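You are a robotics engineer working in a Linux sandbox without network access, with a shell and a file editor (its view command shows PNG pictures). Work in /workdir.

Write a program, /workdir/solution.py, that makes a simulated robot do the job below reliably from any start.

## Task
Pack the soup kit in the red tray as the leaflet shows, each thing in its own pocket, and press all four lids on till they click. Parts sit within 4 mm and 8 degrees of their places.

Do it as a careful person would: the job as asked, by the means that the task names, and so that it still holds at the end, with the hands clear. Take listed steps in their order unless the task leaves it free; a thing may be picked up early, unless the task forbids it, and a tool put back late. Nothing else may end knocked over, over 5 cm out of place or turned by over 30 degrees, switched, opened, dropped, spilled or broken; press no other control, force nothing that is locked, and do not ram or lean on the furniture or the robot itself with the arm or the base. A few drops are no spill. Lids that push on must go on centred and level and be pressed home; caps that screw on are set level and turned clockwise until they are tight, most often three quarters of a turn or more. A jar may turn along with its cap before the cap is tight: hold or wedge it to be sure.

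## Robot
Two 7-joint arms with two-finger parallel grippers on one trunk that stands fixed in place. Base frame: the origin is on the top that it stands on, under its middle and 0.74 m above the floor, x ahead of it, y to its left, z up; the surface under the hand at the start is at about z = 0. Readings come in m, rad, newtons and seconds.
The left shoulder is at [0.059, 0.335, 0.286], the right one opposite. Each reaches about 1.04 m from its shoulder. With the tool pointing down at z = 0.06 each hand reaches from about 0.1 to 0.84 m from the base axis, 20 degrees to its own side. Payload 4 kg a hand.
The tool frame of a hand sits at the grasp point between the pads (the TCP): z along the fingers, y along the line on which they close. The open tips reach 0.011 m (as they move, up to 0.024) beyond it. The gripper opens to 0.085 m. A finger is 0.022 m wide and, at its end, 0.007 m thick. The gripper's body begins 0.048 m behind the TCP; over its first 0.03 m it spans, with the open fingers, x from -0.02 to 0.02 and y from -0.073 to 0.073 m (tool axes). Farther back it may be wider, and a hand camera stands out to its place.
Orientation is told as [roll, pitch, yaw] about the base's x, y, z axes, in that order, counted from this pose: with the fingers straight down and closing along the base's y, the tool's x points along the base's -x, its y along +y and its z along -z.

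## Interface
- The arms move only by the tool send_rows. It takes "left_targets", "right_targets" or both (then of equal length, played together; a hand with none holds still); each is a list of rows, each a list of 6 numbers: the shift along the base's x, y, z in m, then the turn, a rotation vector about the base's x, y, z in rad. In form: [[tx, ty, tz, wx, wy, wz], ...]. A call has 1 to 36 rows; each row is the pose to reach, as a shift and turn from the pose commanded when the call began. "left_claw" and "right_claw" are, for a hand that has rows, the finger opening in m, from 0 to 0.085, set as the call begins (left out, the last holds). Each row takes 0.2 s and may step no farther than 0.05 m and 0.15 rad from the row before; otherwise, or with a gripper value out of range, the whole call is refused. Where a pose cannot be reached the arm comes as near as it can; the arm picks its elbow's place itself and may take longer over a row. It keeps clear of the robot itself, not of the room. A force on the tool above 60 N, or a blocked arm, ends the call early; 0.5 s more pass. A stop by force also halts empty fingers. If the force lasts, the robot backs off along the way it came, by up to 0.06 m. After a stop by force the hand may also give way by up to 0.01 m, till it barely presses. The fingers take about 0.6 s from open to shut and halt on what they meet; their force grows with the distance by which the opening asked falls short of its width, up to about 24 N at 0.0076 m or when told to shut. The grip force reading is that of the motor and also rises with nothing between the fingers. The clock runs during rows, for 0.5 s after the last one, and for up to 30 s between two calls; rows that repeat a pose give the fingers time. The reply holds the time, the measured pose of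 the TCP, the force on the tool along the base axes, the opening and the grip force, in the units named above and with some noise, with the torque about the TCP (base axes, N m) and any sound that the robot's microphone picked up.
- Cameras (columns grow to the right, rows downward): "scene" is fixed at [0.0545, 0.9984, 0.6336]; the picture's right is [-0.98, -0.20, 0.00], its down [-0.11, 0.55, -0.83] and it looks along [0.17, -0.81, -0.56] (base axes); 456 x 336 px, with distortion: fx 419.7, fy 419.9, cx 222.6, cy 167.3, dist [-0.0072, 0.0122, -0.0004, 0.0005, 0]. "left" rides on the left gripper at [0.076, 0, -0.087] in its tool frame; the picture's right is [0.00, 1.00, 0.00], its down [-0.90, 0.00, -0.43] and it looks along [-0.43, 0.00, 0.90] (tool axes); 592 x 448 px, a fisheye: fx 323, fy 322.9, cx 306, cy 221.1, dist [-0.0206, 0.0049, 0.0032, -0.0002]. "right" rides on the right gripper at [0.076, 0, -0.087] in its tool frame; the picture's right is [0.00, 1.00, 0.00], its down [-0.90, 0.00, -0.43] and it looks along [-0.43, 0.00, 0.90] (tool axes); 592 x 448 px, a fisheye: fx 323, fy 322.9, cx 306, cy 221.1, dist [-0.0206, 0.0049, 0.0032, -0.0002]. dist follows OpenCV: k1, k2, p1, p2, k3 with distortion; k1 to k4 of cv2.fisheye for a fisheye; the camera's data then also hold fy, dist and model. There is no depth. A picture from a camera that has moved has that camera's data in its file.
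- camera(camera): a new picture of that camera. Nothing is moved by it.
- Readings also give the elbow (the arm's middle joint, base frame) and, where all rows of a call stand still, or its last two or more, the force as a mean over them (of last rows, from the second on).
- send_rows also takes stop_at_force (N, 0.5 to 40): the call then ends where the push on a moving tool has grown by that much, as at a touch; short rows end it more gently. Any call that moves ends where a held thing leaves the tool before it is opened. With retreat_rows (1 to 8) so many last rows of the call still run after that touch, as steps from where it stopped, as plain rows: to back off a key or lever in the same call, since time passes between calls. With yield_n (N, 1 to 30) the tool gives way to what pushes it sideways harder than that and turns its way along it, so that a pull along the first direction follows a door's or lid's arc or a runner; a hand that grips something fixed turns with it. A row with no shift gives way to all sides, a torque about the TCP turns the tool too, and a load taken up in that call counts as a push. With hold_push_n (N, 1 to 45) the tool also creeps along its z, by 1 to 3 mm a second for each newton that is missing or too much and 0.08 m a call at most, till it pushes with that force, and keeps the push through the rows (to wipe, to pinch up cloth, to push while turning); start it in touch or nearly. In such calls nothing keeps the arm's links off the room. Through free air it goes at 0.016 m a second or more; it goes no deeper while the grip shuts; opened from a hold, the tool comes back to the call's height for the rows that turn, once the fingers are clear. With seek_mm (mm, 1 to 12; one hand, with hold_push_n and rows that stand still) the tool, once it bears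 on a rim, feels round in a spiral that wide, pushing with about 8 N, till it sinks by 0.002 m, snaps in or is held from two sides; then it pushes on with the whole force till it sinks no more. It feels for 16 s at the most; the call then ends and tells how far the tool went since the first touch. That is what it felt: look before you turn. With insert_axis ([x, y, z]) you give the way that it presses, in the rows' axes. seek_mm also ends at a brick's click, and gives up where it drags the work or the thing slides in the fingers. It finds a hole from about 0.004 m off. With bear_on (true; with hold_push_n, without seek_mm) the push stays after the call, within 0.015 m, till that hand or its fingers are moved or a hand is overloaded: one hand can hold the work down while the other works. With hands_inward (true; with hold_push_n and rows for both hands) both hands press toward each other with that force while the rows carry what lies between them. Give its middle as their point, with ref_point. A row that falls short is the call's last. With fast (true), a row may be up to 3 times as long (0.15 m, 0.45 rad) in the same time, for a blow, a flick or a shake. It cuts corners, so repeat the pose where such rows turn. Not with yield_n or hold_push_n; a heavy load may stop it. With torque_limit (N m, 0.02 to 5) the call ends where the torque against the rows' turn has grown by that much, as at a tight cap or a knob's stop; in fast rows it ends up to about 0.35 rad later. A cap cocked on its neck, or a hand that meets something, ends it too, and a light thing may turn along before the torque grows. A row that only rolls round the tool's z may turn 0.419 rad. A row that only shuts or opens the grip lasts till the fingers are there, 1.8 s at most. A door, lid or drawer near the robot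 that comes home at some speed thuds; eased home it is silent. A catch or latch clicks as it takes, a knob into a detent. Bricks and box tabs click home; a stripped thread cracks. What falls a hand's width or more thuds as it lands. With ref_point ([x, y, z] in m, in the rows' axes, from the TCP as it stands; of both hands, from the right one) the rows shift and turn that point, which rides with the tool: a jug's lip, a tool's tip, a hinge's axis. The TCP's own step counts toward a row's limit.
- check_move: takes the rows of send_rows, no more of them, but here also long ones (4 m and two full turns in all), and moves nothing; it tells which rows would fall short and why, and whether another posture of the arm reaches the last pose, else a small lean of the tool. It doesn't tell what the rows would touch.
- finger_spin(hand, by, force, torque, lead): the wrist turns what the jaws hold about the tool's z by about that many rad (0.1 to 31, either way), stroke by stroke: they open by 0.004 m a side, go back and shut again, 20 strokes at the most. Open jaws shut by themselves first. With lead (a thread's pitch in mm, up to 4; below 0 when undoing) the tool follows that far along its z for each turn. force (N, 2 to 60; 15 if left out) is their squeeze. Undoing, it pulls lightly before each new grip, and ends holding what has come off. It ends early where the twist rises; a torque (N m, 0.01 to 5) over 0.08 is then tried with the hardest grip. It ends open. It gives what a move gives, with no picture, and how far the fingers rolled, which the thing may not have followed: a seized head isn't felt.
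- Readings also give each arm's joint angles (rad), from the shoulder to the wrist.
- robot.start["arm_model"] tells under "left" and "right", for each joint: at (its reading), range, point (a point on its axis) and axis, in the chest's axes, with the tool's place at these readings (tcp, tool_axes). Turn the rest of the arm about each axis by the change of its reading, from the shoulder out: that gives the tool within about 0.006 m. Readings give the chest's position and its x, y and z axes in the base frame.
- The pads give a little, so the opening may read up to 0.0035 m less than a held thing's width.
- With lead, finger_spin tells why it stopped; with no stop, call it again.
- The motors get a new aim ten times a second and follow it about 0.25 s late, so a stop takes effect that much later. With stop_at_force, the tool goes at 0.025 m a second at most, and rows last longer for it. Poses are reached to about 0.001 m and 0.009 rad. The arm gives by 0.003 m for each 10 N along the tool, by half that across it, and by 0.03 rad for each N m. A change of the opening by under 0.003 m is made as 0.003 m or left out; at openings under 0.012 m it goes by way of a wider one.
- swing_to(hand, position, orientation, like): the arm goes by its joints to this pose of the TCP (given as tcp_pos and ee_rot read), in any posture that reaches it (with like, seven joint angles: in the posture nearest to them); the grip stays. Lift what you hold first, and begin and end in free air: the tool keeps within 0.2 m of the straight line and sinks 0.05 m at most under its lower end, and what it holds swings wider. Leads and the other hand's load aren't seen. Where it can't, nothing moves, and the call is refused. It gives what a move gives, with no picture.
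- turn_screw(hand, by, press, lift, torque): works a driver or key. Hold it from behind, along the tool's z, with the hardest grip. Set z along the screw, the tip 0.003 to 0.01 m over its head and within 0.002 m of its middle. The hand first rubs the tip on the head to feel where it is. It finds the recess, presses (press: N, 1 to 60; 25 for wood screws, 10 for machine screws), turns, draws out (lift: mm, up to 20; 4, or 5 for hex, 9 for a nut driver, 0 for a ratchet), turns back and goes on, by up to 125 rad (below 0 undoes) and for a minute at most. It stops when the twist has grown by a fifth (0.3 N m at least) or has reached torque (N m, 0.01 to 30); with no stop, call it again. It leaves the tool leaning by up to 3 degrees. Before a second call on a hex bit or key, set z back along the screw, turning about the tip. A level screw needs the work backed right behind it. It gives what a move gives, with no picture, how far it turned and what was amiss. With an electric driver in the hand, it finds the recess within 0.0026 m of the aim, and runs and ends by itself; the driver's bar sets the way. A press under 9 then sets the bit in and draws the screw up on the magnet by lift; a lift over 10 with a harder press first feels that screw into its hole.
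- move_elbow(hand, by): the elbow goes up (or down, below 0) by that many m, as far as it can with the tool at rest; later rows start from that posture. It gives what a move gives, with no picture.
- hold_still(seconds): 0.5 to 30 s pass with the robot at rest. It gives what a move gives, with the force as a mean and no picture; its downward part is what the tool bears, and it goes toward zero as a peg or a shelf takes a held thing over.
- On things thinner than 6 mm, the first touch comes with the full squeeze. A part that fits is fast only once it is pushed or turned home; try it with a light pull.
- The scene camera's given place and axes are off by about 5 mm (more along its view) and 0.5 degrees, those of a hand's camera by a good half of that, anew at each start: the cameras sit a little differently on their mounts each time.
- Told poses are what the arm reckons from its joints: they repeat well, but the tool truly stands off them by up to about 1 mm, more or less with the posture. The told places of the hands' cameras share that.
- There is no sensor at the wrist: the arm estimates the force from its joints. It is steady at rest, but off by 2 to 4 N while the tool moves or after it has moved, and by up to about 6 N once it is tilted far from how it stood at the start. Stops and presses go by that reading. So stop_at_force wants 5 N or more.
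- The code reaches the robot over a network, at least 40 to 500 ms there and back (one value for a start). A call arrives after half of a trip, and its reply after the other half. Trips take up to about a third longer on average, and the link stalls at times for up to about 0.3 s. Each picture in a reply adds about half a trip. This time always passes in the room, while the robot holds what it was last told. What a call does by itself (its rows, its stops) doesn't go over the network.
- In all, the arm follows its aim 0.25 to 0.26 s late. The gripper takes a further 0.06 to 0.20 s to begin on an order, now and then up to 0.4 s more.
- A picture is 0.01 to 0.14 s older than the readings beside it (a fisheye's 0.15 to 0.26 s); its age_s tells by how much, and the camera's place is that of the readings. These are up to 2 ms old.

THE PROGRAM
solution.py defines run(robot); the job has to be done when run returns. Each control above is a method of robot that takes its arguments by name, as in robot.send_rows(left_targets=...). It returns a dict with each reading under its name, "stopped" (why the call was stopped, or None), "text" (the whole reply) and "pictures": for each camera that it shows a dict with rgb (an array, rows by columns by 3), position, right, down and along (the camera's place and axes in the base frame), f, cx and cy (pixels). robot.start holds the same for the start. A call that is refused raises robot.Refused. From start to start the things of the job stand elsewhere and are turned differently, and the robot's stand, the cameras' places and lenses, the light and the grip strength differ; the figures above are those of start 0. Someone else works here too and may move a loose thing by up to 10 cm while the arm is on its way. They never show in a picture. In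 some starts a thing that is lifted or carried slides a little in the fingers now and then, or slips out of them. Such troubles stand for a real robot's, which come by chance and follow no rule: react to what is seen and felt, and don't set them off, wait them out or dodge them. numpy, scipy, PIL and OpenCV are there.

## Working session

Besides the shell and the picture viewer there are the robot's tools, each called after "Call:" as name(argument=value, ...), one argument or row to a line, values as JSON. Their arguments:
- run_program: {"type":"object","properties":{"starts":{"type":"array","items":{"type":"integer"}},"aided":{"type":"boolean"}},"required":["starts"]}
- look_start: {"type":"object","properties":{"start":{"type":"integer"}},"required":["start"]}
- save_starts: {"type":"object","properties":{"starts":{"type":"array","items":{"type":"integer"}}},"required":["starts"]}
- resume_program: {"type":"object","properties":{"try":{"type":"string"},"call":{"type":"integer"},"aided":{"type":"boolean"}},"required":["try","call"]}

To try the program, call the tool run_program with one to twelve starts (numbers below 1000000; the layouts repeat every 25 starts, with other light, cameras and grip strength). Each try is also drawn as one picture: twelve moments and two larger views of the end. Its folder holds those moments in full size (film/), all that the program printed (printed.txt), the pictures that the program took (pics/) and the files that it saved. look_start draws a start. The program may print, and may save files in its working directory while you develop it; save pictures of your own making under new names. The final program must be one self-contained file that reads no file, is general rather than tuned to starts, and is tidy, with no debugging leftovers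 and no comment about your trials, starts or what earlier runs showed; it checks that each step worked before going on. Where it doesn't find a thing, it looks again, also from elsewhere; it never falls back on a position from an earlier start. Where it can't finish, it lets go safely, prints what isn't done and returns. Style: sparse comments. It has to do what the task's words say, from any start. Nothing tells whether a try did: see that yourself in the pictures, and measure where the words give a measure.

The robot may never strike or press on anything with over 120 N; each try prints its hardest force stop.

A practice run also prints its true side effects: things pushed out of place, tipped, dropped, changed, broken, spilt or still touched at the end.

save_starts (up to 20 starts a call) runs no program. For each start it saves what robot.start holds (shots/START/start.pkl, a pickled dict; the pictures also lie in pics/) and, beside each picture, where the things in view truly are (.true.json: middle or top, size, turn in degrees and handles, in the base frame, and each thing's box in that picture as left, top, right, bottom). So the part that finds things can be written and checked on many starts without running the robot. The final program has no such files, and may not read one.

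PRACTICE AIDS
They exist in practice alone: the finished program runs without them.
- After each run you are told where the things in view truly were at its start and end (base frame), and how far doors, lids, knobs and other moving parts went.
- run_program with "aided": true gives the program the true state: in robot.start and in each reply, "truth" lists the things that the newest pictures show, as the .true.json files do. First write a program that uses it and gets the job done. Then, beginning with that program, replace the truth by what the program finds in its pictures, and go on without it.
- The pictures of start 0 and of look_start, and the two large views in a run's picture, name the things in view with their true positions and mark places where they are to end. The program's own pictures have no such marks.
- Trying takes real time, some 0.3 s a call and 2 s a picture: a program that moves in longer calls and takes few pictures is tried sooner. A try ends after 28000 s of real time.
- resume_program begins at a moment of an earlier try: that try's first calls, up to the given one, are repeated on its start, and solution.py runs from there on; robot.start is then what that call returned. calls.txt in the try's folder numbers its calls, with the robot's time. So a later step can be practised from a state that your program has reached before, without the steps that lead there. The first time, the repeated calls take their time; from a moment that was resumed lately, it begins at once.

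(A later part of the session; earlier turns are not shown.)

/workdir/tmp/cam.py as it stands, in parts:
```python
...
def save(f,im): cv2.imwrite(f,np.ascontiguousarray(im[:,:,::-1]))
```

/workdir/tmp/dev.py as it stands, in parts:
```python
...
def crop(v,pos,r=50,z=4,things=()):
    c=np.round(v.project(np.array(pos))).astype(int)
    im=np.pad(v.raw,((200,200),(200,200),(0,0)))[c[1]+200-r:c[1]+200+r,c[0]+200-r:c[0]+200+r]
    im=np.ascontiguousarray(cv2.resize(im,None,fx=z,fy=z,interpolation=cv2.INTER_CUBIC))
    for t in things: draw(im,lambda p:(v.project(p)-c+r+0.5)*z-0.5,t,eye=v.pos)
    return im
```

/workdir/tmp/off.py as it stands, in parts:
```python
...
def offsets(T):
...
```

Call:
run_program(
  starts=[439,435,425,429,434,436,440,445,446,448],
)

```text
start 439: the program ran to its end; ended at 2857 s after 1414 calls; force stops 0; side effects: none; picture: runs/076_start439/film.png
truly, at the start (base frame, m): black soup ball middle [0.137, 0.28, 0.013], turned 105.0 degrees; black soup ball middle [0.229, 0.407, 0.023], turned -93.0 degrees; black soup ball middle [0.23, 0.482, 0.023], turned -78.0 degrees; white fish ball middle [0.311, 0.334, 0.023], turned -89.0 degrees; white fish ball middle [0.152, 0.445, 0.013], turned -135.0 degrees; white fish ball middle [0.156, 0.342, 0.013], turned -36.0 degrees; fried tofu piece middle [0.38, 0.339, 0.022], turned 159.0 degrees; fried tofu piece middle [0.391, 0.404, 0.022], turned -99.0 degrees; dumpling middle [0.473, 0.33, 0.024], turned -91.0 degrees; dumpling middle [0.507, 0.424, 0.024], turned 66.0 degrees; small lime middle [0.384, 0.461, 0.023], turned 123.0 degrees; braised quail egg middle [0.543, 0.518, 0.011], turned 76.0 degrees; white seasoning pot middle [0.227, 0.22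, 0.023], turned 141.0 degrees; yellow seasoning pot middle [0.221, 0.074, 0.023], turned -74.0 degrees; blue seasoning pot middle [0.138, 0.188, 0.013], turned -91.0 degrees; pot lid middle [0.254, -0.115, 0.015], turned -96.0 degrees
truly, at the end (base frame, m): black soup ball middle [0.364, 0.255, 0.026], turned 88.0 degrees; black soup ball middle [0.363, 0.213, 0.026], turned -47.0 degrees; black soup ball middle [0.364, 0.171, 0.026], turned -48.0 degrees; white fish ball middle [0.322, 0.255, 0.026], turned -133.0 degrees; white fish ball middle [0.321, 0.171, 0.026], turned -118.0 degrees; white fish ball middle [0.322, 0.213, 0.026], turned -65.0 degrees; fried tofu piece middle [0.325, 0.088, 0.025], turned 90.0 degrees; fried tofu piece middle [0.325, 0.13, 0.025], turned -90.0 degrees; dumpling middle [0.37, 0.089, 0.027], turned -75.0 degrees; dumpling middle [0.37, 0.129, 0.027], turned 94.0 degrees; small lime middle [0.413, 0.086, 0.026], turned 135.0 degrees; braised quail egg middle [0.448, 0.086, 0.025], turned -46.0 degrees; white seasoning pot middle [0.431, 0.247, 0.026], turned 173.0 degrees; yellow seasoning pot middle [0.43, 0.187, 0.026], turned -88.0 degrees; blue seasoning pot middle [0.43, 0.13, 0.026], turned -75.0 degrees; pot lid middle [0.431, 0.247, 0.037], turned -111.0 degrees
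Trouble: the pot lid was missed
The kit is packed and all four lids have clicked.

start 435: the program ran to its end; ended at 3092 s after 1625 calls; force stops 0; side effects: none; picture: runs/076_start435/film.png
truly, at the start (base frame, m): black soup ball middle [0.168, 0.345, 0.013], turned 65.0 degrees; black soup ball middle [0.229, 0.407, 0.023], turned -93.0 degrees; black soup ball middle [0.229, 0.482, 0.023], turned -78.0 degrees; white fish ball middle [0.146, 0.449, 0.013], turned -43.0 degrees; white fish ball middle [0.312, 0.408, 0.023], turned -78.0 degrees; white fish ball middle [0.31, 0.479, 0.023], turned -83.0 degrees; fried tofu piece middle [0.394, 0.353, 0.022], turned 153.0 degrees; fried tofu piece middle [0.391, 0.404, 0.022], turned -99.0 degrees; dumpling middle [0.472, 0.33, 0.024], turned -91.0 degrees; dumpling middle [0.506, 0.401, 0.024], turned -10.0 degrees; small lime middle [0.161, 0.512, 0.013], turned -29.0 degrees; braised quail egg middle [0.561, 0.509, 0.011], turned -34.0 degrees; white seasoning pot middle [0.168, 0.244, 0.013], turned 62.0 degrees; yellow seasoning pot middle [0.171, 0.07, 0.013], turned 41.0 degrees; blue seasoning pot middle [0.227, 0.315, 0.023], turned -177.0 degrees; pot lid middle [0.188, -0.007, 0.013], turned -64.0 degrees
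truly, at the end (base frame, m): black soup ball middle [0.361, 0.254, 0.026], turned -14.0 degrees; black soup ball middle [0.363, 0.213, 0.026], turned -47.0 degrees; black soup ball middle [0.362, 0.17, 0.026], turned -47.0 degrees; white fish ball middle [0.319, 0.17, 0.026], turned -22.0 degrees; white fish ball middle [0.321, 0.254, 0.026], turned -92.0 degrees; white fish ball middle [0.32, 0.213, 0.026], turned 98.0 degrees; fried tofu piece middle [0.322, 0.087, 0.025], turned -178.0 degrees; fried tofu piece middle [0.32, 0.129, 0.025], turned -90.0 degrees; dumpling middle [0.368, 0.086, 0.027], turned -75.0 degrees; dumpling middle [0.368, 0.127, 0.027], turned -82.0 degrees; small lime middle [0.411, 0.084, 0.026], turned -15.0 degrees; braised quail egg middle [0.446, 0.084, 0.025], turned -44.0 degrees; white seasoning pot middle [0.429, 0.244, 0.026], turned 0.0 degrees; yellow seasoning pot middle [0.428, 0.185, 0.026], turned 14.0 degrees; blue seasoning pot middle [0.428, 0.129, 0.026], turned 168.0 degrees; pot lid middle [0.428, 0.185, 0.037], turned 32.0 degrees
Trouble: the pot lid has slid in the fingers
Trouble: stopped in row 8 (left hand): the held thing left the tool; the commanded pose is now the measured one
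The kit is packed and all four lids have clicked.

start 425: the program ran to its end; ended at 2721 s after 1522 calls; force stops 0; side effects: none; picture: runs/076_start425/film.png
truly, at the start (base frame, m): black soup ball middle [0.153, 0.45, 0.013], turned -70.0 degrees; black soup ball middle [0.159, 0.373, 0.013], turned 104.0 degrees; black soup ball middle [0.143, 0.319, 0.013], turned 178.0 degrees; white fish ball middle [0.311, 0.335, 0.023], turned -89.0 degrees; white fish ball middle [0.312, 0.408, 0.023], turned -78.0 degrees; white fish ball middle [0.31, 0.479, 0.023], turned -83.0 degrees; fried tofu piece middle [0.391, 0.331, 0.022], turned -115.0 degrees; fried tofu piece middle [0.524, 0.426, 0.018], turned 16.0 degrees; dumpling middle [0.452, 0.321, 0.024], turned 116.0 degrees; dumpling middle [0.397, 0.42, 0.024], turned 89.0 degrees; small lime middle [0.322, 0.546, 0.013], turned -177.0 degrees; braised quail egg middle [0.47, 0.497, 0.022], turned 121.0 degrees; white seasoning pot middle [0.157, 0.226, 0.013], turned 31.0 degrees; yellow seasoning pot middle [0.152, -0.018, 0.013], turned -40.0 degrees; blue seasoning pot middle [0.253, 0.19, 0.023], turned -120.0 degrees; pot lid middle [0.282, -0.042, 0.015], turned -69.0 degrees
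truly, at the end (base frame, m): black soup ball middle [0.364, 0.174, 0.026], turned -72.0 degrees; black soup ball middle [0.364, 0.216, 0.026], turned 72.0 degrees; black soup ball middle [0.364, 0.257, 0.026], turned 126.0 degrees; white fish ball middle [0.322, 0.257, 0.026], turned -134.0 degrees; white fish ball middle [0.323, 0.215, 0.026], turned -167.0 degrees; white fish ball middle [0.322, 0.173, 0.026], turned -53.0 degrees; fried tofu piece middle [0.325, 0.089, 0.025], turned -90.0 degrees; fried tofu piece middle [0.324, 0.131, 0.025], turned 90.0 degrees; dumpling middle [0.37, 0.09, 0.027], turned 132.0 degrees; dumpling middle [0.369, 0.131, 0.027], turned 60.0 degrees; small lime middle [0.413, 0.088, 0.026], turned 30.0 degrees; braised quail egg middle [0.447, 0.089, 0.025], turned 75.0 degrees; white seasoning pot middle [0.43, 0.247, 0.026], turned 82.0 degrees; yellow seasoning pot middle [0.429, 0.19, 0.026], turned -71.0 degrees; blue seasoning pot middle [0.431, 0.132, 0.026], turned -105.0 degrees; pot lid middle [0.429, 0.19, 0.037], turned -114.0 degrees
Trouble: stopped in row 15 (right hand): the held thing left the tool; the commanded pose is now the measured one
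Trouble: the pot lid was missed
The kit is packed and all four lids have clicked.

start 429: the program ran to its end; ended at 2219 s after 1305 calls; force stops 0; side effects: none; picture: runs/076_start429/film.png
truly, at the start (base frame, m): black soup ball middle [0.245, 0.222, 0.023], turned 147.0 degrees; black soup ball middle [0.139, 0.264, 0.013], turned 106.0 degrees; black soup ball middle [0.15, 0.337, 0.013], turned -159.0 degrees; white fish ball middle [0.311, 0.334, 0.023], turned -89.0 degrees; white fish ball middle [0.312, 0.407, 0.023], turned -78.0 degrees; white fish ball middle [0.31, 0.479, 0.023], turned -83.0 degrees; fried tofu piece middle [0.391, 0.331, 0.022], turned -115.0 degrees; fried tofu piece middle [0.525, 0.42, 0.018], turned 176.0 degrees; dumpling middle [0.477, 0.361, 0.024], turned 132.0 degrees; dumpling middle [0.465, 0.414, 0.024], turned -2.0 degrees; small lime middle [0.369, 0.534, 0.013], turned -173.0 degrees; braised quail egg middle [0.489, 0.485, 0.022], turned -37.0 degrees; white seasoning pot middle [0.172, 0.2, 0.013], turned 44.0 degrees; yellow seasoning pot middle [0.131, -0.04, 0.013], turned 172.0 degrees; blue seasoning pot middle [0.244, 0.491, 0.023], turned -29.0 degrees; pot lid middle [0.134, 0.117, 0.005], turned -100.0 degrees
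truly, at the end (base frame, m): black soup ball middle [0.365, 0.255, 0.026], turned 86.0 degrees; black soup ball middle [0.365, 0.214, 0.026], turned 121.0 degrees; black soup ball middle [0.364, 0.173, 0.026], turned 153.0 degrees; white fish ball middle [0.322, 0.256, 0.026], turned -134.0 degrees; white fish ball middle [0.322, 0.215, 0.026], turned -168.0 degrees; white fish ball middle [0.322, 0.172, 0.026], turned -54.0 degrees; fried tofu piece middle [0.324, 0.089, 0.025], turned -90.0 degrees; fried tofu piece middle [0.325, 0.13, 0.025], turned 90.0 degrees; dumpling middle [0.37, 0.088, 0.027], turned 134.0 degrees; dumpling middle [0.37, 0.13, 0.027], turned -30.0 degrees; small lime middle [0.413, 0.087, 0.026], turned -150.0 degrees; braised quail egg middle [0.446, 0.085, 0.025], turned -69.0 degrees; white seasoning pot middle [0.43, 0.247, 0.026], turned -3.0 degrees; yellow seasoning pot middle [0.429, 0.188, 0.026], turned 170.0 degrees; blue seasoning pot middle [0.43, 0.131, 0.026], turned -30.0 degrees; pot lid middle [0.43, 0.247, 0.037], turned -40.0 degrees
Trouble: the pot lid was missed
The kit is packed and all four lids have clicked.

start 434: the program ran to its end; ended at 2754 s after 1588 calls; force stops 0; side effects: none; picture: runs/076_start434/film.png
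truly, at the start (base frame, m): black soup ball middle [0.262, 0.171, 0.023], turned 116.0 degrees; black soup ball middle [0.162, 0.33, 0.013], turned -155.0 degrees; black soup ball middle [0.229, 0.482, 0.023], turned -78.0 degrees; white fish ball middle [0.311, 0.335, 0.023], turned -89.0 degrees; white fish ball middle [0.312, 0.408, 0.023], turned -78.0 degrees; white fish ball middle [0.134, 0.493, 0.013], turned 24.0 degrees; fried tofu piece middle [0.391, 0.331, 0.022], turned -115.0 degrees; fried tofu piece middle [0.484, 0.516, 0.022], turned 97.0 degrees; dumpling middle [0.49, 0.323, 0.024], turned -74.0 degrees; dumpling middle [0.403, 0.41, 0.024], turned 77.0 degrees; small lime middle [0.348, 0.592, 0.013], turned -175.0 degrees; braised quail egg middle [0.574, 0.419, 0.012], turned -97.0 degrees; white seasoning pot middle [0.171, 0.419, 0.013], turned 71.0 degrees; yellow seasoning pot middle [0.213, 0.064, 0.023], turned 125.0 degrees; blue seasoning pot middle [0.183, 0.264, 0.02], turned -49.0 degrees; pot lid middle [0.216, -0.019, 0.015], turned 178.0 degrees
truly, at the end (base frame, m): black soup ball middle [0.364, 0.256, 0.026], turned 56.0 degrees; black soup ball middle [0.365, 0.215, 0.026], turned 158.0 degrees; black soup ball middle [0.366, 0.171, 0.026], turned -38.0 degrees; white fish ball middle [0.322, 0.258, 0.026], turned -133.0 degrees; white fish ball middle [0.324, 0.215, 0.026], turned -154.0 degrees; white fish ball middle [0.325, 0.172, 0.026], turned 55.0 degrees; fried tofu piece middle [0.327, 0.089, 0.025], turned 180.0 degrees; fried tofu piece middle [0.327, 0.13, 0.025], turned -179.0 degrees; dumpling middle [0.372, 0.088, 0.027], turned -164.0 degrees; dumpling middle [0.371, 0.13, 0.027], turned 46.0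 degrees; small lime middle [0.415, 0.086, 0.026], turned -105.0 degrees; braised quail egg middle [0.448, 0.086, 0.025], turned -90.0 degrees; white seasoning pot middle [0.432, 0.246, 0.026], turned 60.0 degrees; yellow seasoning pot middle [0.432, 0.188, 0.026], turned 126.0 degrees; blue seasoning pot middle [0.431, 0.131, 0.026], turned 164.0 degrees; pot lid middle [0.432, 0.246, 0.037], turned -108.0 degrees
The kit is packed and all four lids have clicked.

start 436: the program ran to its end; ended at 2291 s after 1113 calls; force stops 0; side effects: none; picture: runs/076_start436/film.png
truly, at the start (base frame, m): black soup ball middle [0.197, 0.509, 0.023], turned -155.0 degrees; black soup ball middle [0.139, 0.307, 0.013], turned -89.0 degrees; black soup ball middle [0.151, 0.254, 0.013], turned -75.0 degrees; white fish ball middle [0.311, 0.334, 0.023], turned -89.0 degrees; white fish ball middle [0.312, 0.407, 0.023], turned -78.0 degrees; white fish ball middle [0.31, 0.479, 0.023], turned -83.0 degrees; fried tofu piece middle [0.361, 0.378, 0.022], turned -68.0 degrees; fried tofu piece middle [0.418, 0.39, 0.022], turned -169.0 degrees; dumpling middle [0.473, 0.33, 0.024], turned -91.0 degrees; dumpling middle [0.478, 0.556, 0.015], turned -7.0 degrees; small lime middle [0.377, 0.443, 0.023], turned -136.0 degrees; braised quail egg middle [0.499, 0.438, 0.022], turned 150.0 degrees; white seasoning pot middle [0.216, 0.287, 0.023], turned -108.0 degrees; yellow seasoning pot middle [0.166, 0.146, 0.013], turned 166.0 degrees; blue seasoning pot middle [0.138, 0.421, 0.013], turned 81.0 degrees; pot lid middle [0.206, 0.008, 0.015], turned 43.0 degrees
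truly, at the end (base frame, m): black soup ball middle [0.366, 0.171, 0.026], turned -112.0 degrees; black soup ball middle [0.366, 0.214, 0.026], turned -121.0 degrees; black soup ball middle [0.366, 0.255, 0.026], turned -45.0 degrees; white fish ball middle [0.324, 0.254, 0.026], turned -134.0 degrees; white fish ball middle [0.324, 0.215, 0.026], turned -110.0 degrees; white fish ball middle [0.324, 0.17, 0.026], turned -53.0 degrees; fried tofu piece middle [0.327, 0.087, 0.025], turned -90.0 degrees; fried tofu piece middle [0.327, 0.129, 0.025], turned 179.0 degrees; dumpling middle [0.371, 0.087, 0.027], turned -75.0 degrees; dumpling middle [0.372, 0.129, 0.027], turned 60.0 degrees; small lime middle [0.414, 0.085, 0.026], turned -122.0 degrees; braised quail egg middle [0.448, 0.086, 0.025], turned 121.0 degrees; white seasoning pot middle [0.433, 0.244, 0.026], turned -79.0 degrees; yellow seasoning pot middle [0.432, 0.187, 0.026], turned 134.0 degrees; blue seasoning pot middle [0.431, 0.128, 0.026], turned 79.0 degrees; pot lid middle [0.432, 0.187, 0.037], turned 88.0 degrees
The kit is packed and all four lids have clicked.

start 440: the program ran to its end; ended at 2068 s after 1334 calls; force stops 0; side effects: none; picture: runs/076_start440/film.png
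truly, at the start (base frame, m): black soup ball middle [0.265, 0.288, 0.023], turned 166.0 degrees; black soup ball middle [0.132, 0.245, 0.013], turned -91.0 degrees; black soup ball middle [0.229, 0.432, 0.023], turned -78.0 degrees; white fish ball middle [0.157, 0.416, 0.013], turned -71.0 degrees; white fish ball middle [0.312, 0.358, 0.023], turned -78.0 degrees; white fish ball middle [0.31, 0.429, 0.023], turned -83.0 degrees; fried tofu piece middle [0.372, 0.3, 0.022], turned -6.0 degrees; fried tofu piece middle [0.407, 0.364, 0.022], turned -33.0 degrees; dumpling middle [0.472, 0.28, 0.024], turned -91.0 degrees; dumpling middle [0.515, 0.501, 0.014], turned 171.0 degrees; small lime middle [0.361, 0.431, 0.023], turned -152.0 degrees; braised quail egg middle [0.436, 0.501, 0.011], turned -45.0 degrees; white seasoning pot middle [0.154, 0.362, 0.013], turned -96.0 degrees; yellow seasoning pot middle [0.162, 0.108, 0.013], turned 52.0 degrees; blue seasoning pot middle [0.245, 0.217, 0.023], turned 39.0 degrees; pot lid middle [0.258, 0.089, 0.015], turned 179.0 degrees
truly, at the end (base frame, m): black soup ball middle [0.366, 0.205, 0.026], turned 106.0 degrees; black soup ball middle [0.365, 0.162, 0.026], turned -121.0 degrees; black soup ball middle [0.365, 0.119, 0.026], turned -35.0 degrees; white fish ball middle [0.323, 0.121, 0.026], turned -68.0 degrees; white fish ball middle [0.323, 0.205, 0.026], turned -126.0 degrees; white fish ball middle [0.325, 0.162, 0.026], turned -159.0 degrees; fried tofu piece middle [0.325, 0.036, 0.025], turned -90.0 degrees; fried tofu piece middle [0.326, 0.078, 0.025], turned 0.0 degrees; dumpling middle [0.371, 0.036, 0.027], turned -76.0 degrees; dumpling middle [0.371, 0.077, 0.027], turned -90.0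 degrees; small lime middle [0.414, 0.034, 0.026], turned -122.0 degrees; braised quail egg middle [0.448, 0.034, 0.025], turned 89.0 degrees; white seasoning pot middle [0.43, 0.193, 0.026], turned -54.0 degrees; yellow seasoning pot middle [0.431, 0.135, 0.026], turned 80.0 degrees; blue seasoning pot middle [0.431, 0.077, 0.026], turned 52.0 degrees; pot lid middle [0.43, 0.193, 0.037], turned -122.0 degrees
The kit is packed and all four lids have clicked.

start 445: the program ran to its end; ended at 1996 s after 1160 calls; force stops 0; side effects: none; picture: runs/076_start445/film.png
truly, at the start (base frame, m): black soup ball middle [0.176, 0.39, 0.013], turned -141.0 degrees; black soup ball middle [0.229, 0.407, 0.023], turned -93.0 degrees; black soup ball middle [0.229, 0.482, 0.023], turned -78.0 degrees; white fish ball middle [0.139, 0.461, 0.013], turned -161.0 degrees; white fish ball middle [0.312, 0.408, 0.023], turned -78.0 degrees; white fish ball middle [0.31, 0.479, 0.023], turned -83.0 degrees; fried tofu piece middle [0.391, 0.331, 0.022], turned -115.0 degrees; fried tofu piece middle [0.391, 0.404, 0.022], turned -99.0 degrees; dumpling middle [0.472, 0.33, 0.024], turned -91.0 degrees; dumpling middle [0.446, 0.387, 0.024], turned -115.0 degrees; small lime middle [0.154, 0.515, 0.013], turned 155.0 degrees; braised quail egg middle [0.47, 0.48, 0.022], turned -83.0 degrees; white seasoning pot middle [0.172, 0.293, 0.013], turned -97.0 degrees; yellow seasoning pot middle [0.168, 0.161, 0.013], turned -154.0 degrees; blue seasoning pot middle [0.252, 0.183, 0.023], turned -89.0 degrees; pot lid middle [0.258, 0.033, 0.015], turned 98.0 degrees
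truly, at the end (base frame, m): black soup ball middle [0.368, 0.214, 0.026], turned 175.0 degrees; black soup ball middle [0.368, 0.256, 0.026], turned -95.0 degrees; black soup ball middle [0.367, 0.17, 0.026], turned -48.0 degrees; white fish ball middle [0.325, 0.173, 0.026], turned -149.0 degrees; white fish ball middle [0.325, 0.256, 0.026], turned -154.0 degrees; white fish ball middle [0.325, 0.213, 0.026], turned 99.0 degrees; fried tofu piece middle [0.327, 0.087, 0.025], turned 180.0 degrees; fried tofu piece middle [0.327, 0.13, 0.025], turned -91.0 degrees; dumpling middle [0.37, 0.087, 0.027], turned -75.0 degrees; dumpling middle [0.37, 0.129, 0.027], turned -147.0 degrees; small lime middle [0.414, 0.085, 0.026], turned 166.0 degrees; braised quail egg middle [0.447, 0.086, 0.025], turned -136.0 degrees; white seasoning pot middle [0.432, 0.245, 0.026], turned -177.0 degrees; yellow seasoning pot middle [0.433, 0.187, 0.026], turned -129.0 degrees; blue seasoning pot middle [0.431, 0.128, 0.026], turned -77.0 degrees; pot lid middle [0.432, 0.245, 0.037], turned 52.0 degrees
The kit is packed and all four lids have clicked.

start 446: the program ran to its end; ended at 2411 s after 1429 calls; force stops 0; side effects: none; picture: runs/076_start446/film.png
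truly, at the start (base frame, m): black soup ball middle [0.258, 0.309, 0.023], turned -101.0 degrees; black soup ball middle [0.137, 0.475, 0.013], turned -84.0 degrees; black soup ball middle [0.155, 0.311, 0.013], turned -162.0 degrees; white fish ball middle [0.152, 0.182, 0.013], turned -178.0 degrees; white fish ball middle [0.312, 0.408, 0.023], turned -78.0 degrees; white fish ball middle [0.31, 0.479, 0.023], turned -83.0 degrees; fried tofu piece middle [0.391, 0.331, 0.022], turned -115.0 degrees; fried tofu piece middle [0.502, 0.534, 0.017], turned -98.0 degrees; dumpling middle [0.491, 0.328, 0.024], turned 131.0 degrees; dumpling middle [0.544, 0.464, 0.014], turned 101.0 degrees; small lime middle [0.312, 0.553, 0.013], turned 155.0 degrees; braised quail egg middle [0.438, 0.486, 0.022], turned -93.0 degrees; white seasoning pot middle [0.168, 0.249, 0.013], turned -75.0 degrees; yellow seasoning pot middle [0.179, -0.078, 0.018], turned 160.0 degrees; blue seasoning pot middle [0.146, 0.397, 0.013], turned 168.0 degrees; pot lid middle [0.119, 0.032, 0.005], turned 117.0 degrees
truly, at the end (base frame, m): black soup ball middle [0.365, 0.254, 0.026], turned -25.0 degrees; black soup ball middle [0.366, 0.171, 0.026], turned -160.0 degrees; black soup ball middle [0.365, 0.213, 0.026], turned -126.0 degrees; white fish ball middle [0.323, 0.254, 0.026], turned 140.0 degrees; white fish ball middle [0.325, 0.213, 0.026], turned -168.0 degrees; white fish ball middle [0.322, 0.17, 0.026], turned -52.0 degrees; fried tofu piece middle [0.327, 0.087, 0.025], turned -180.0 degrees; fried tofu piece middle [0.326, 0.129, 0.025], turned -90.0 degrees; dumpling middle [0.373, 0.086, 0.027], turned 56.0 degrees; dumpling middle [0.372, 0.128, 0.027], turned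 -120.0 degrees; small lime middle [0.416, 0.084, 0.026], turned -120.0 degrees; braised quail egg middle [0.45, 0.085, 0.025], turned -129.0 degrees; white seasoning pot middle [0.431, 0.244, 0.026], turned -45.0 degrees; yellow seasoning pot middle [0.432, 0.186, 0.026], turned 174.0 degrees; blue seasoning pot middle [0.431, 0.128, 0.026], turned 154.0 degrees; pot lid middle [0.432, 0.186, 0.037], turned 102.0 degrees
The kit is packed and all four lids have clicked.

start 448: the program ran to its end; ended at 2284 s after 1428 calls; force stops 0; side effects: none; picture: runs/076_start448/film.png
truly, at the start (base frame, m): black soup ball middle [0.314, 0.348, 0.023], turned -26.0 degrees; black soup ball middle [0.138, 0.176, 0.013], turned 116.0 degrees; black soup ball middle [0.229, 0.482, 0.023], turned -78.0 degrees; white fish ball middle [0.149, 0.467, 0.013], turned 95.0 degrees; white fish ball middle [0.312, 0.408, 0.023], turned -78.0 degrees; white fish ball middle [0.31, 0.479, 0.023], turned -83.0 degrees; fried tofu piece middle [0.417, 0.333, 0.022], turned 162.0 degrees; fried tofu piece middle [0.436, 0.426, 0.022], turned -39.0 degrees; dumpling middle [0.472, 0.33, 0.024], turned -91.0 degrees; dumpling middle [0.492, 0.408, 0.024], turned -50.0 degrees; small lime middle [0.389, 0.483, 0.023], turned -82.0 degrees; braised quail egg middle [0.483, 0.571, 0.011], turned -129.0 degrees; white seasoning pot middle [0.132, 0.239, 0.013], turned 65.0 degrees; yellow seasoning pot middle [0.169, 0.071, 0.013], turned -33.0 degrees; blue seasoning pot middle [0.143, 0.306, 0.013], turned -103.0 degrees; pot lid middle [0.234, 0.088, 0.015], turned 179.0 degrees
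truly, at the end (base frame, m): black soup ball middle [0.364, 0.256, 0.026], turned -25.0 degrees; black soup ball middle [0.365, 0.214, 0.026], turned 90.0 degrees; black soup ball middle [0.364, 0.172, 0.026], turned -46.0 degrees; white fish ball middle [0.324, 0.172, 0.026], turned 124.0 degrees; white fish ball middle [0.322, 0.255, 0.026], turned -91.0 degrees; white fish ball middle [0.321, 0.213, 0.026], turned -53.0 degrees; fried tofu piece middle [0.324, 0.087, 0.025], turned 90.0 degrees; fried tofu piece middle [0.325, 0.13, 0.025], turned 1.0 degrees; dumpling middle [0.37, 0.089, 0.027], turned -75.0 degrees; dumpling middle [0.37, 0.129, 0.027], turned -51.0 degrees; small lime middle [0.414, 0.087, 0.026], turned -68.0 degrees; braised quail egg middle [0.447, 0.086, 0.025], turned 60.0 degrees; white seasoning pot middle [0.429, 0.246, 0.026], turned 61.0 degrees; yellow seasoning pot middle [0.43, 0.187, 0.026], turned -4.0 degrees; blue seasoning pot middle [0.431, 0.129, 0.026], turned -118.0 degrees; pot lid middle [0.429, 0.246, 0.037], turned 133.0 degrees
Trouble: stopped in row 25 (left hand): the held thing left the tool; the commanded pose is now the measured one
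The kit is packed and all four lids have clicked.
```

```bash
cd /workdir && cmp solution.py runs/076_start448/solution.py && echo same file && cd tmp && python3 - <<'E'
import numpy as np
from PIL import Image
from off import offsets
N=['black soup ball']*3+['white fish ball']*3+['fried tofu piece']*2+['dumpling']*2+['small lime','braised quail egg','white seasoning pot','yellow seasoning pot','blue seasoning pot']
D={439:"364 255 363 213 364 171 322 255 321 171 322 213 325 88 325 130 370 89 370 129 413 86 448 86 431 247 430 187 430 130",
435:"361 254 363 213 362 170 319 170 321 254 320 213 322 87 320 129 368 86 368 127 411 84 446 84 429 244 428 185 428 129",
425:"364 174 364 216 364 257 322 257 323 215 322 173 325 89 324 131 370 90 369 131 413 88 447 89 430 247 429 190 431 132",
429:"365 255 365 214 364 173 322 256 322 215 322 172 324 89 325 130 370 88 370 130 413 87 446 85 430 247 429 188 430 131",
434:"364 256 365 215 366 171 322 258 324 215 325 172 327 89 327 130 372 88 371 130 415 86 448 86 432 246 432 188 431 131",
436:"366 171 366 214 366 255 324 254 324 215 324 170 327 87 327 129 371 87 372 129 414 85 448 86 433 244 432 187 431 128",
440:"366 205 365 162 365 119 323 121 323 205 325 162 325 36 326 78 371 36 371 77 414 34 448 34 430 193 431 135 431 77",
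445:"368 214 368 256 367 170 325 173 325 256 325 213 327 87 327 130 370 87 370 129 414 85 447 86 432 245 433 187 431 128",
446:"365 254 366 171 365 213 323 254 325 213 322 170 327 87 326 129 373 86 372 128 416 84 450 85 431 244 432 186 431 128",
448:"364 256 365 214 364 172 324 172 322 255 321 213 324 87 325 130 370 89 370 129 414 87 447 86 429 246 430 187 431 129"}
for s,t in D.items():
    x,o=offsets(list(zip(N,np.array(t.split(),float).reshape(-1,2)/1000)))
    print(s,'tray %.1f %.1f %.2f deg'%(x[0],x[1],np.degrees(x[2])),'worst %.1f mm %s'%max((np.hypot(*d),n) for n,d in o))
ims=[np.array(Image.open(f'../runs/076_start{s}/film.png').convert('RGB').crop((0,600,1280,1000)).resize((800,250))) for s in D]
Image.fromarray(np.vstack([np.hstack(ims[i:i+2]) for i in range(0,10,2)])).save('crop.png')
E
```

```text
same file
439 tray 382.1 171.5 0.17 deg worst 1.8 mm white seasoning pot
435 tray 380.1 170.2 -0.26 deg worst 2.0 mm fried tofu piece
425 tray 382.1 173.5 0.18 deg worst 1.4 mm braised quail egg
429 tray 382.1 172.4 0.01 deg worst 1.8 mm braised quail egg
434 tray 383.7 172.3 0.20 deg worst 2.4 mm white fish ball
436 tray 384.0 170.8 -0.23 deg worst 1.9 mm white fish ball
440 tray 383.2 119.8 -0.27 deg worst 1.6 mm white seasoning pot
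445 tray 384.5 171.1 -0.71 deg worst 2.2 mm braised quail egg
446 tray 383.8 170.4 0.27 deg worst 1.8 mm white fish ball
448 tray 382.2 171.8 0.22 deg worst 1.8 mm white fish ball
```

View /workdir/tmp/crop.png

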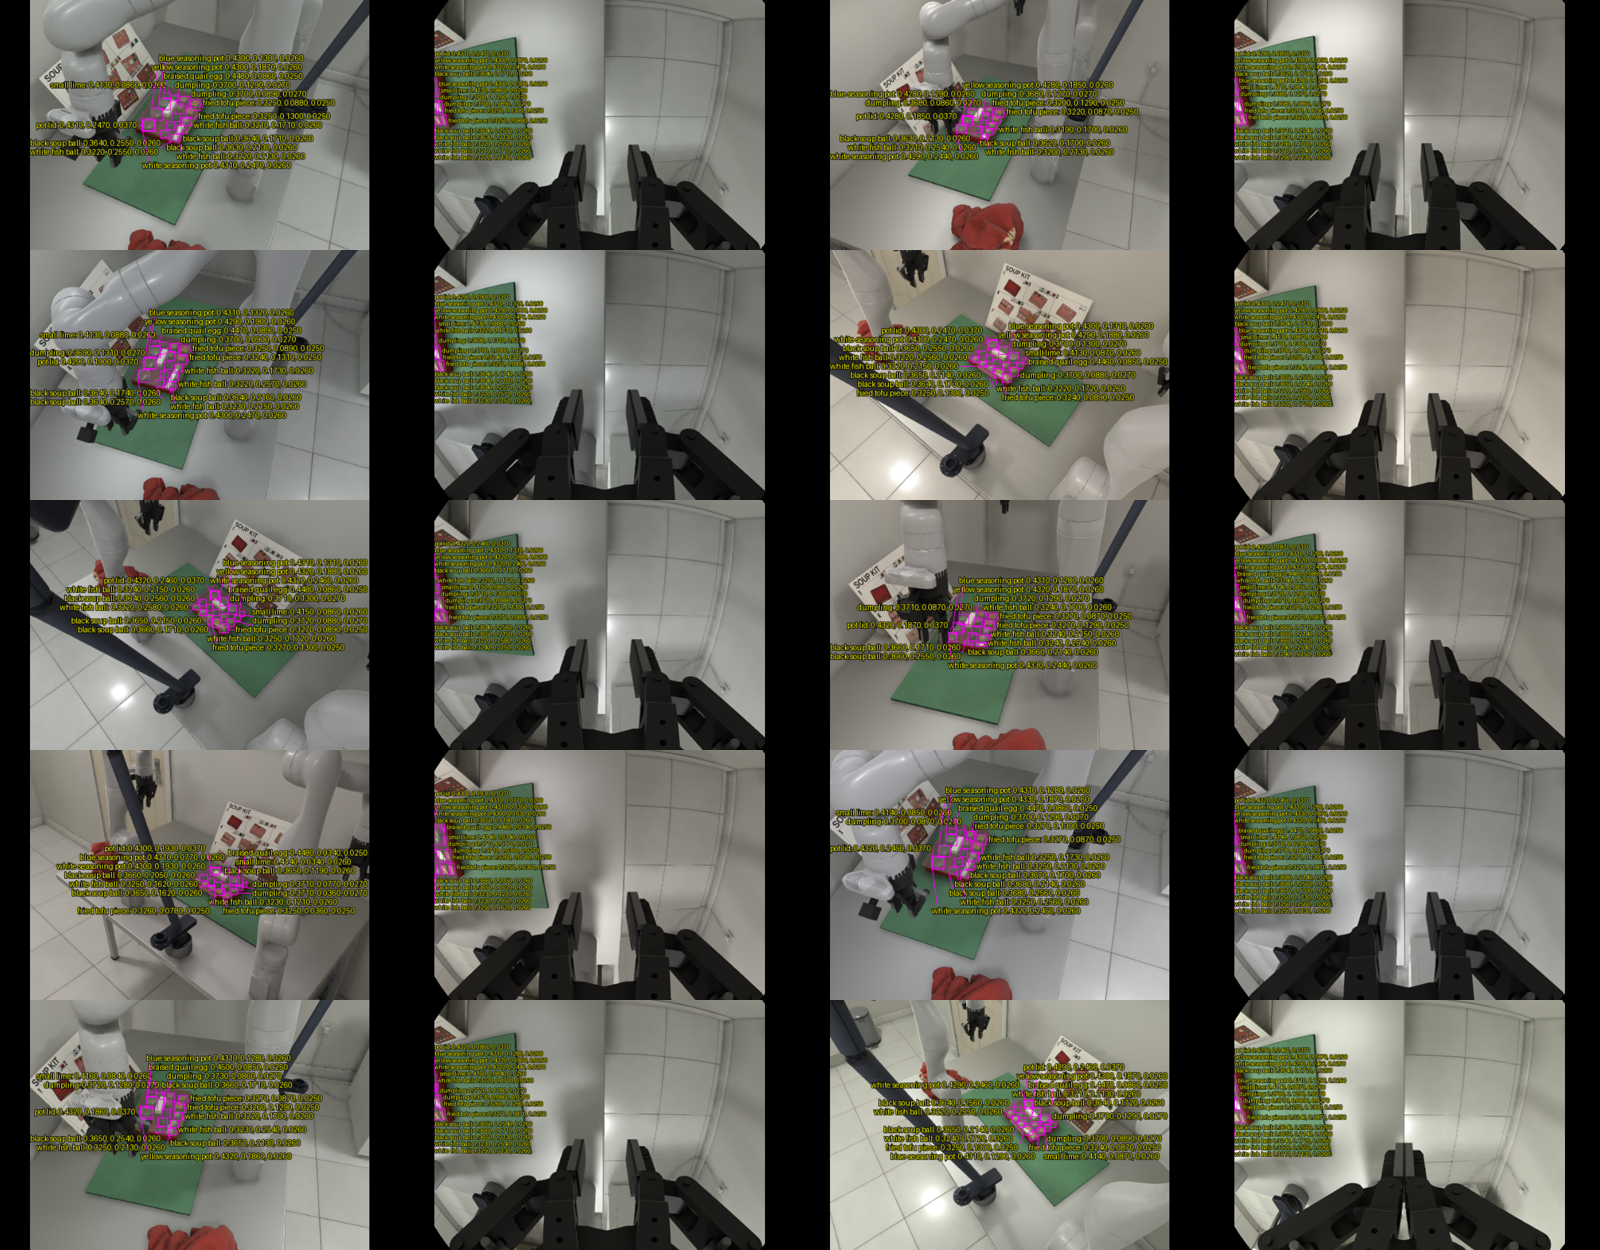

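```bash
cd /workdir && ls -la solution.py && python3 -m py_compile solution.py && echo compiled && md5sum solution.py && d=$(ls -d */*076* *076* 2>/dev/null | head -20); echo "$d"; find . -path '*076*' -name 'solution.py' -exec md5sum {} + 2>/dev/null | head -12; grep -nE "open\(|np\.load|pickle|truth|imwrite|imread" solution.py | head
```

```text
-rw-r--r-- 1 agent agent 79658 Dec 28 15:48 solution.py
compiled
2fb0cc0ef2c62f4bea97ee3254b40d1a  solution.py
runs/076_start425
runs/076_start429
runs/076_start434
runs/076_start435
runs/076_start436
runs/076_start439
runs/076_start440
runs/076_start445
runs/076_start446
runs/076_start448
2fb0cc0ef2c62f4bea97ee3254b40d1a  ./runs/076_start446/solution.py
2fb0cc0ef2c62f4bea97ee3254b40d1a  ./runs/076_start425/solution.py
2fb0cc0ef2c62f4bea97ee3254b40d1a  ./runs/076_start434/solution.py
2fb0cc0ef2c62f4bea97ee3254b40d1a  ./runs/076_start429/solution.py
2fb0cc0ef2c62f4bea97ee3254b40d1a  ./runs/076_start435/solution.py
2fb0cc0ef2c62f4bea97ee3254b40d1a  ./runs/076_start436/solution.py
2fb0cc0ef2c62f4bea97ee3254b40d1a  ./runs/076_start439/solution.py
2fb0cc0ef2c62f4bea97ee3254b40d1a  ./runs/076_start445/solution.py
2fb0cc0ef2c62f4bea97ee3254b40d1a  ./runs/076_start440/solution.py
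2fb0cc0ef2c62f4bea97ee3254b40d1a  ./runs/076_start448/solution.py
```

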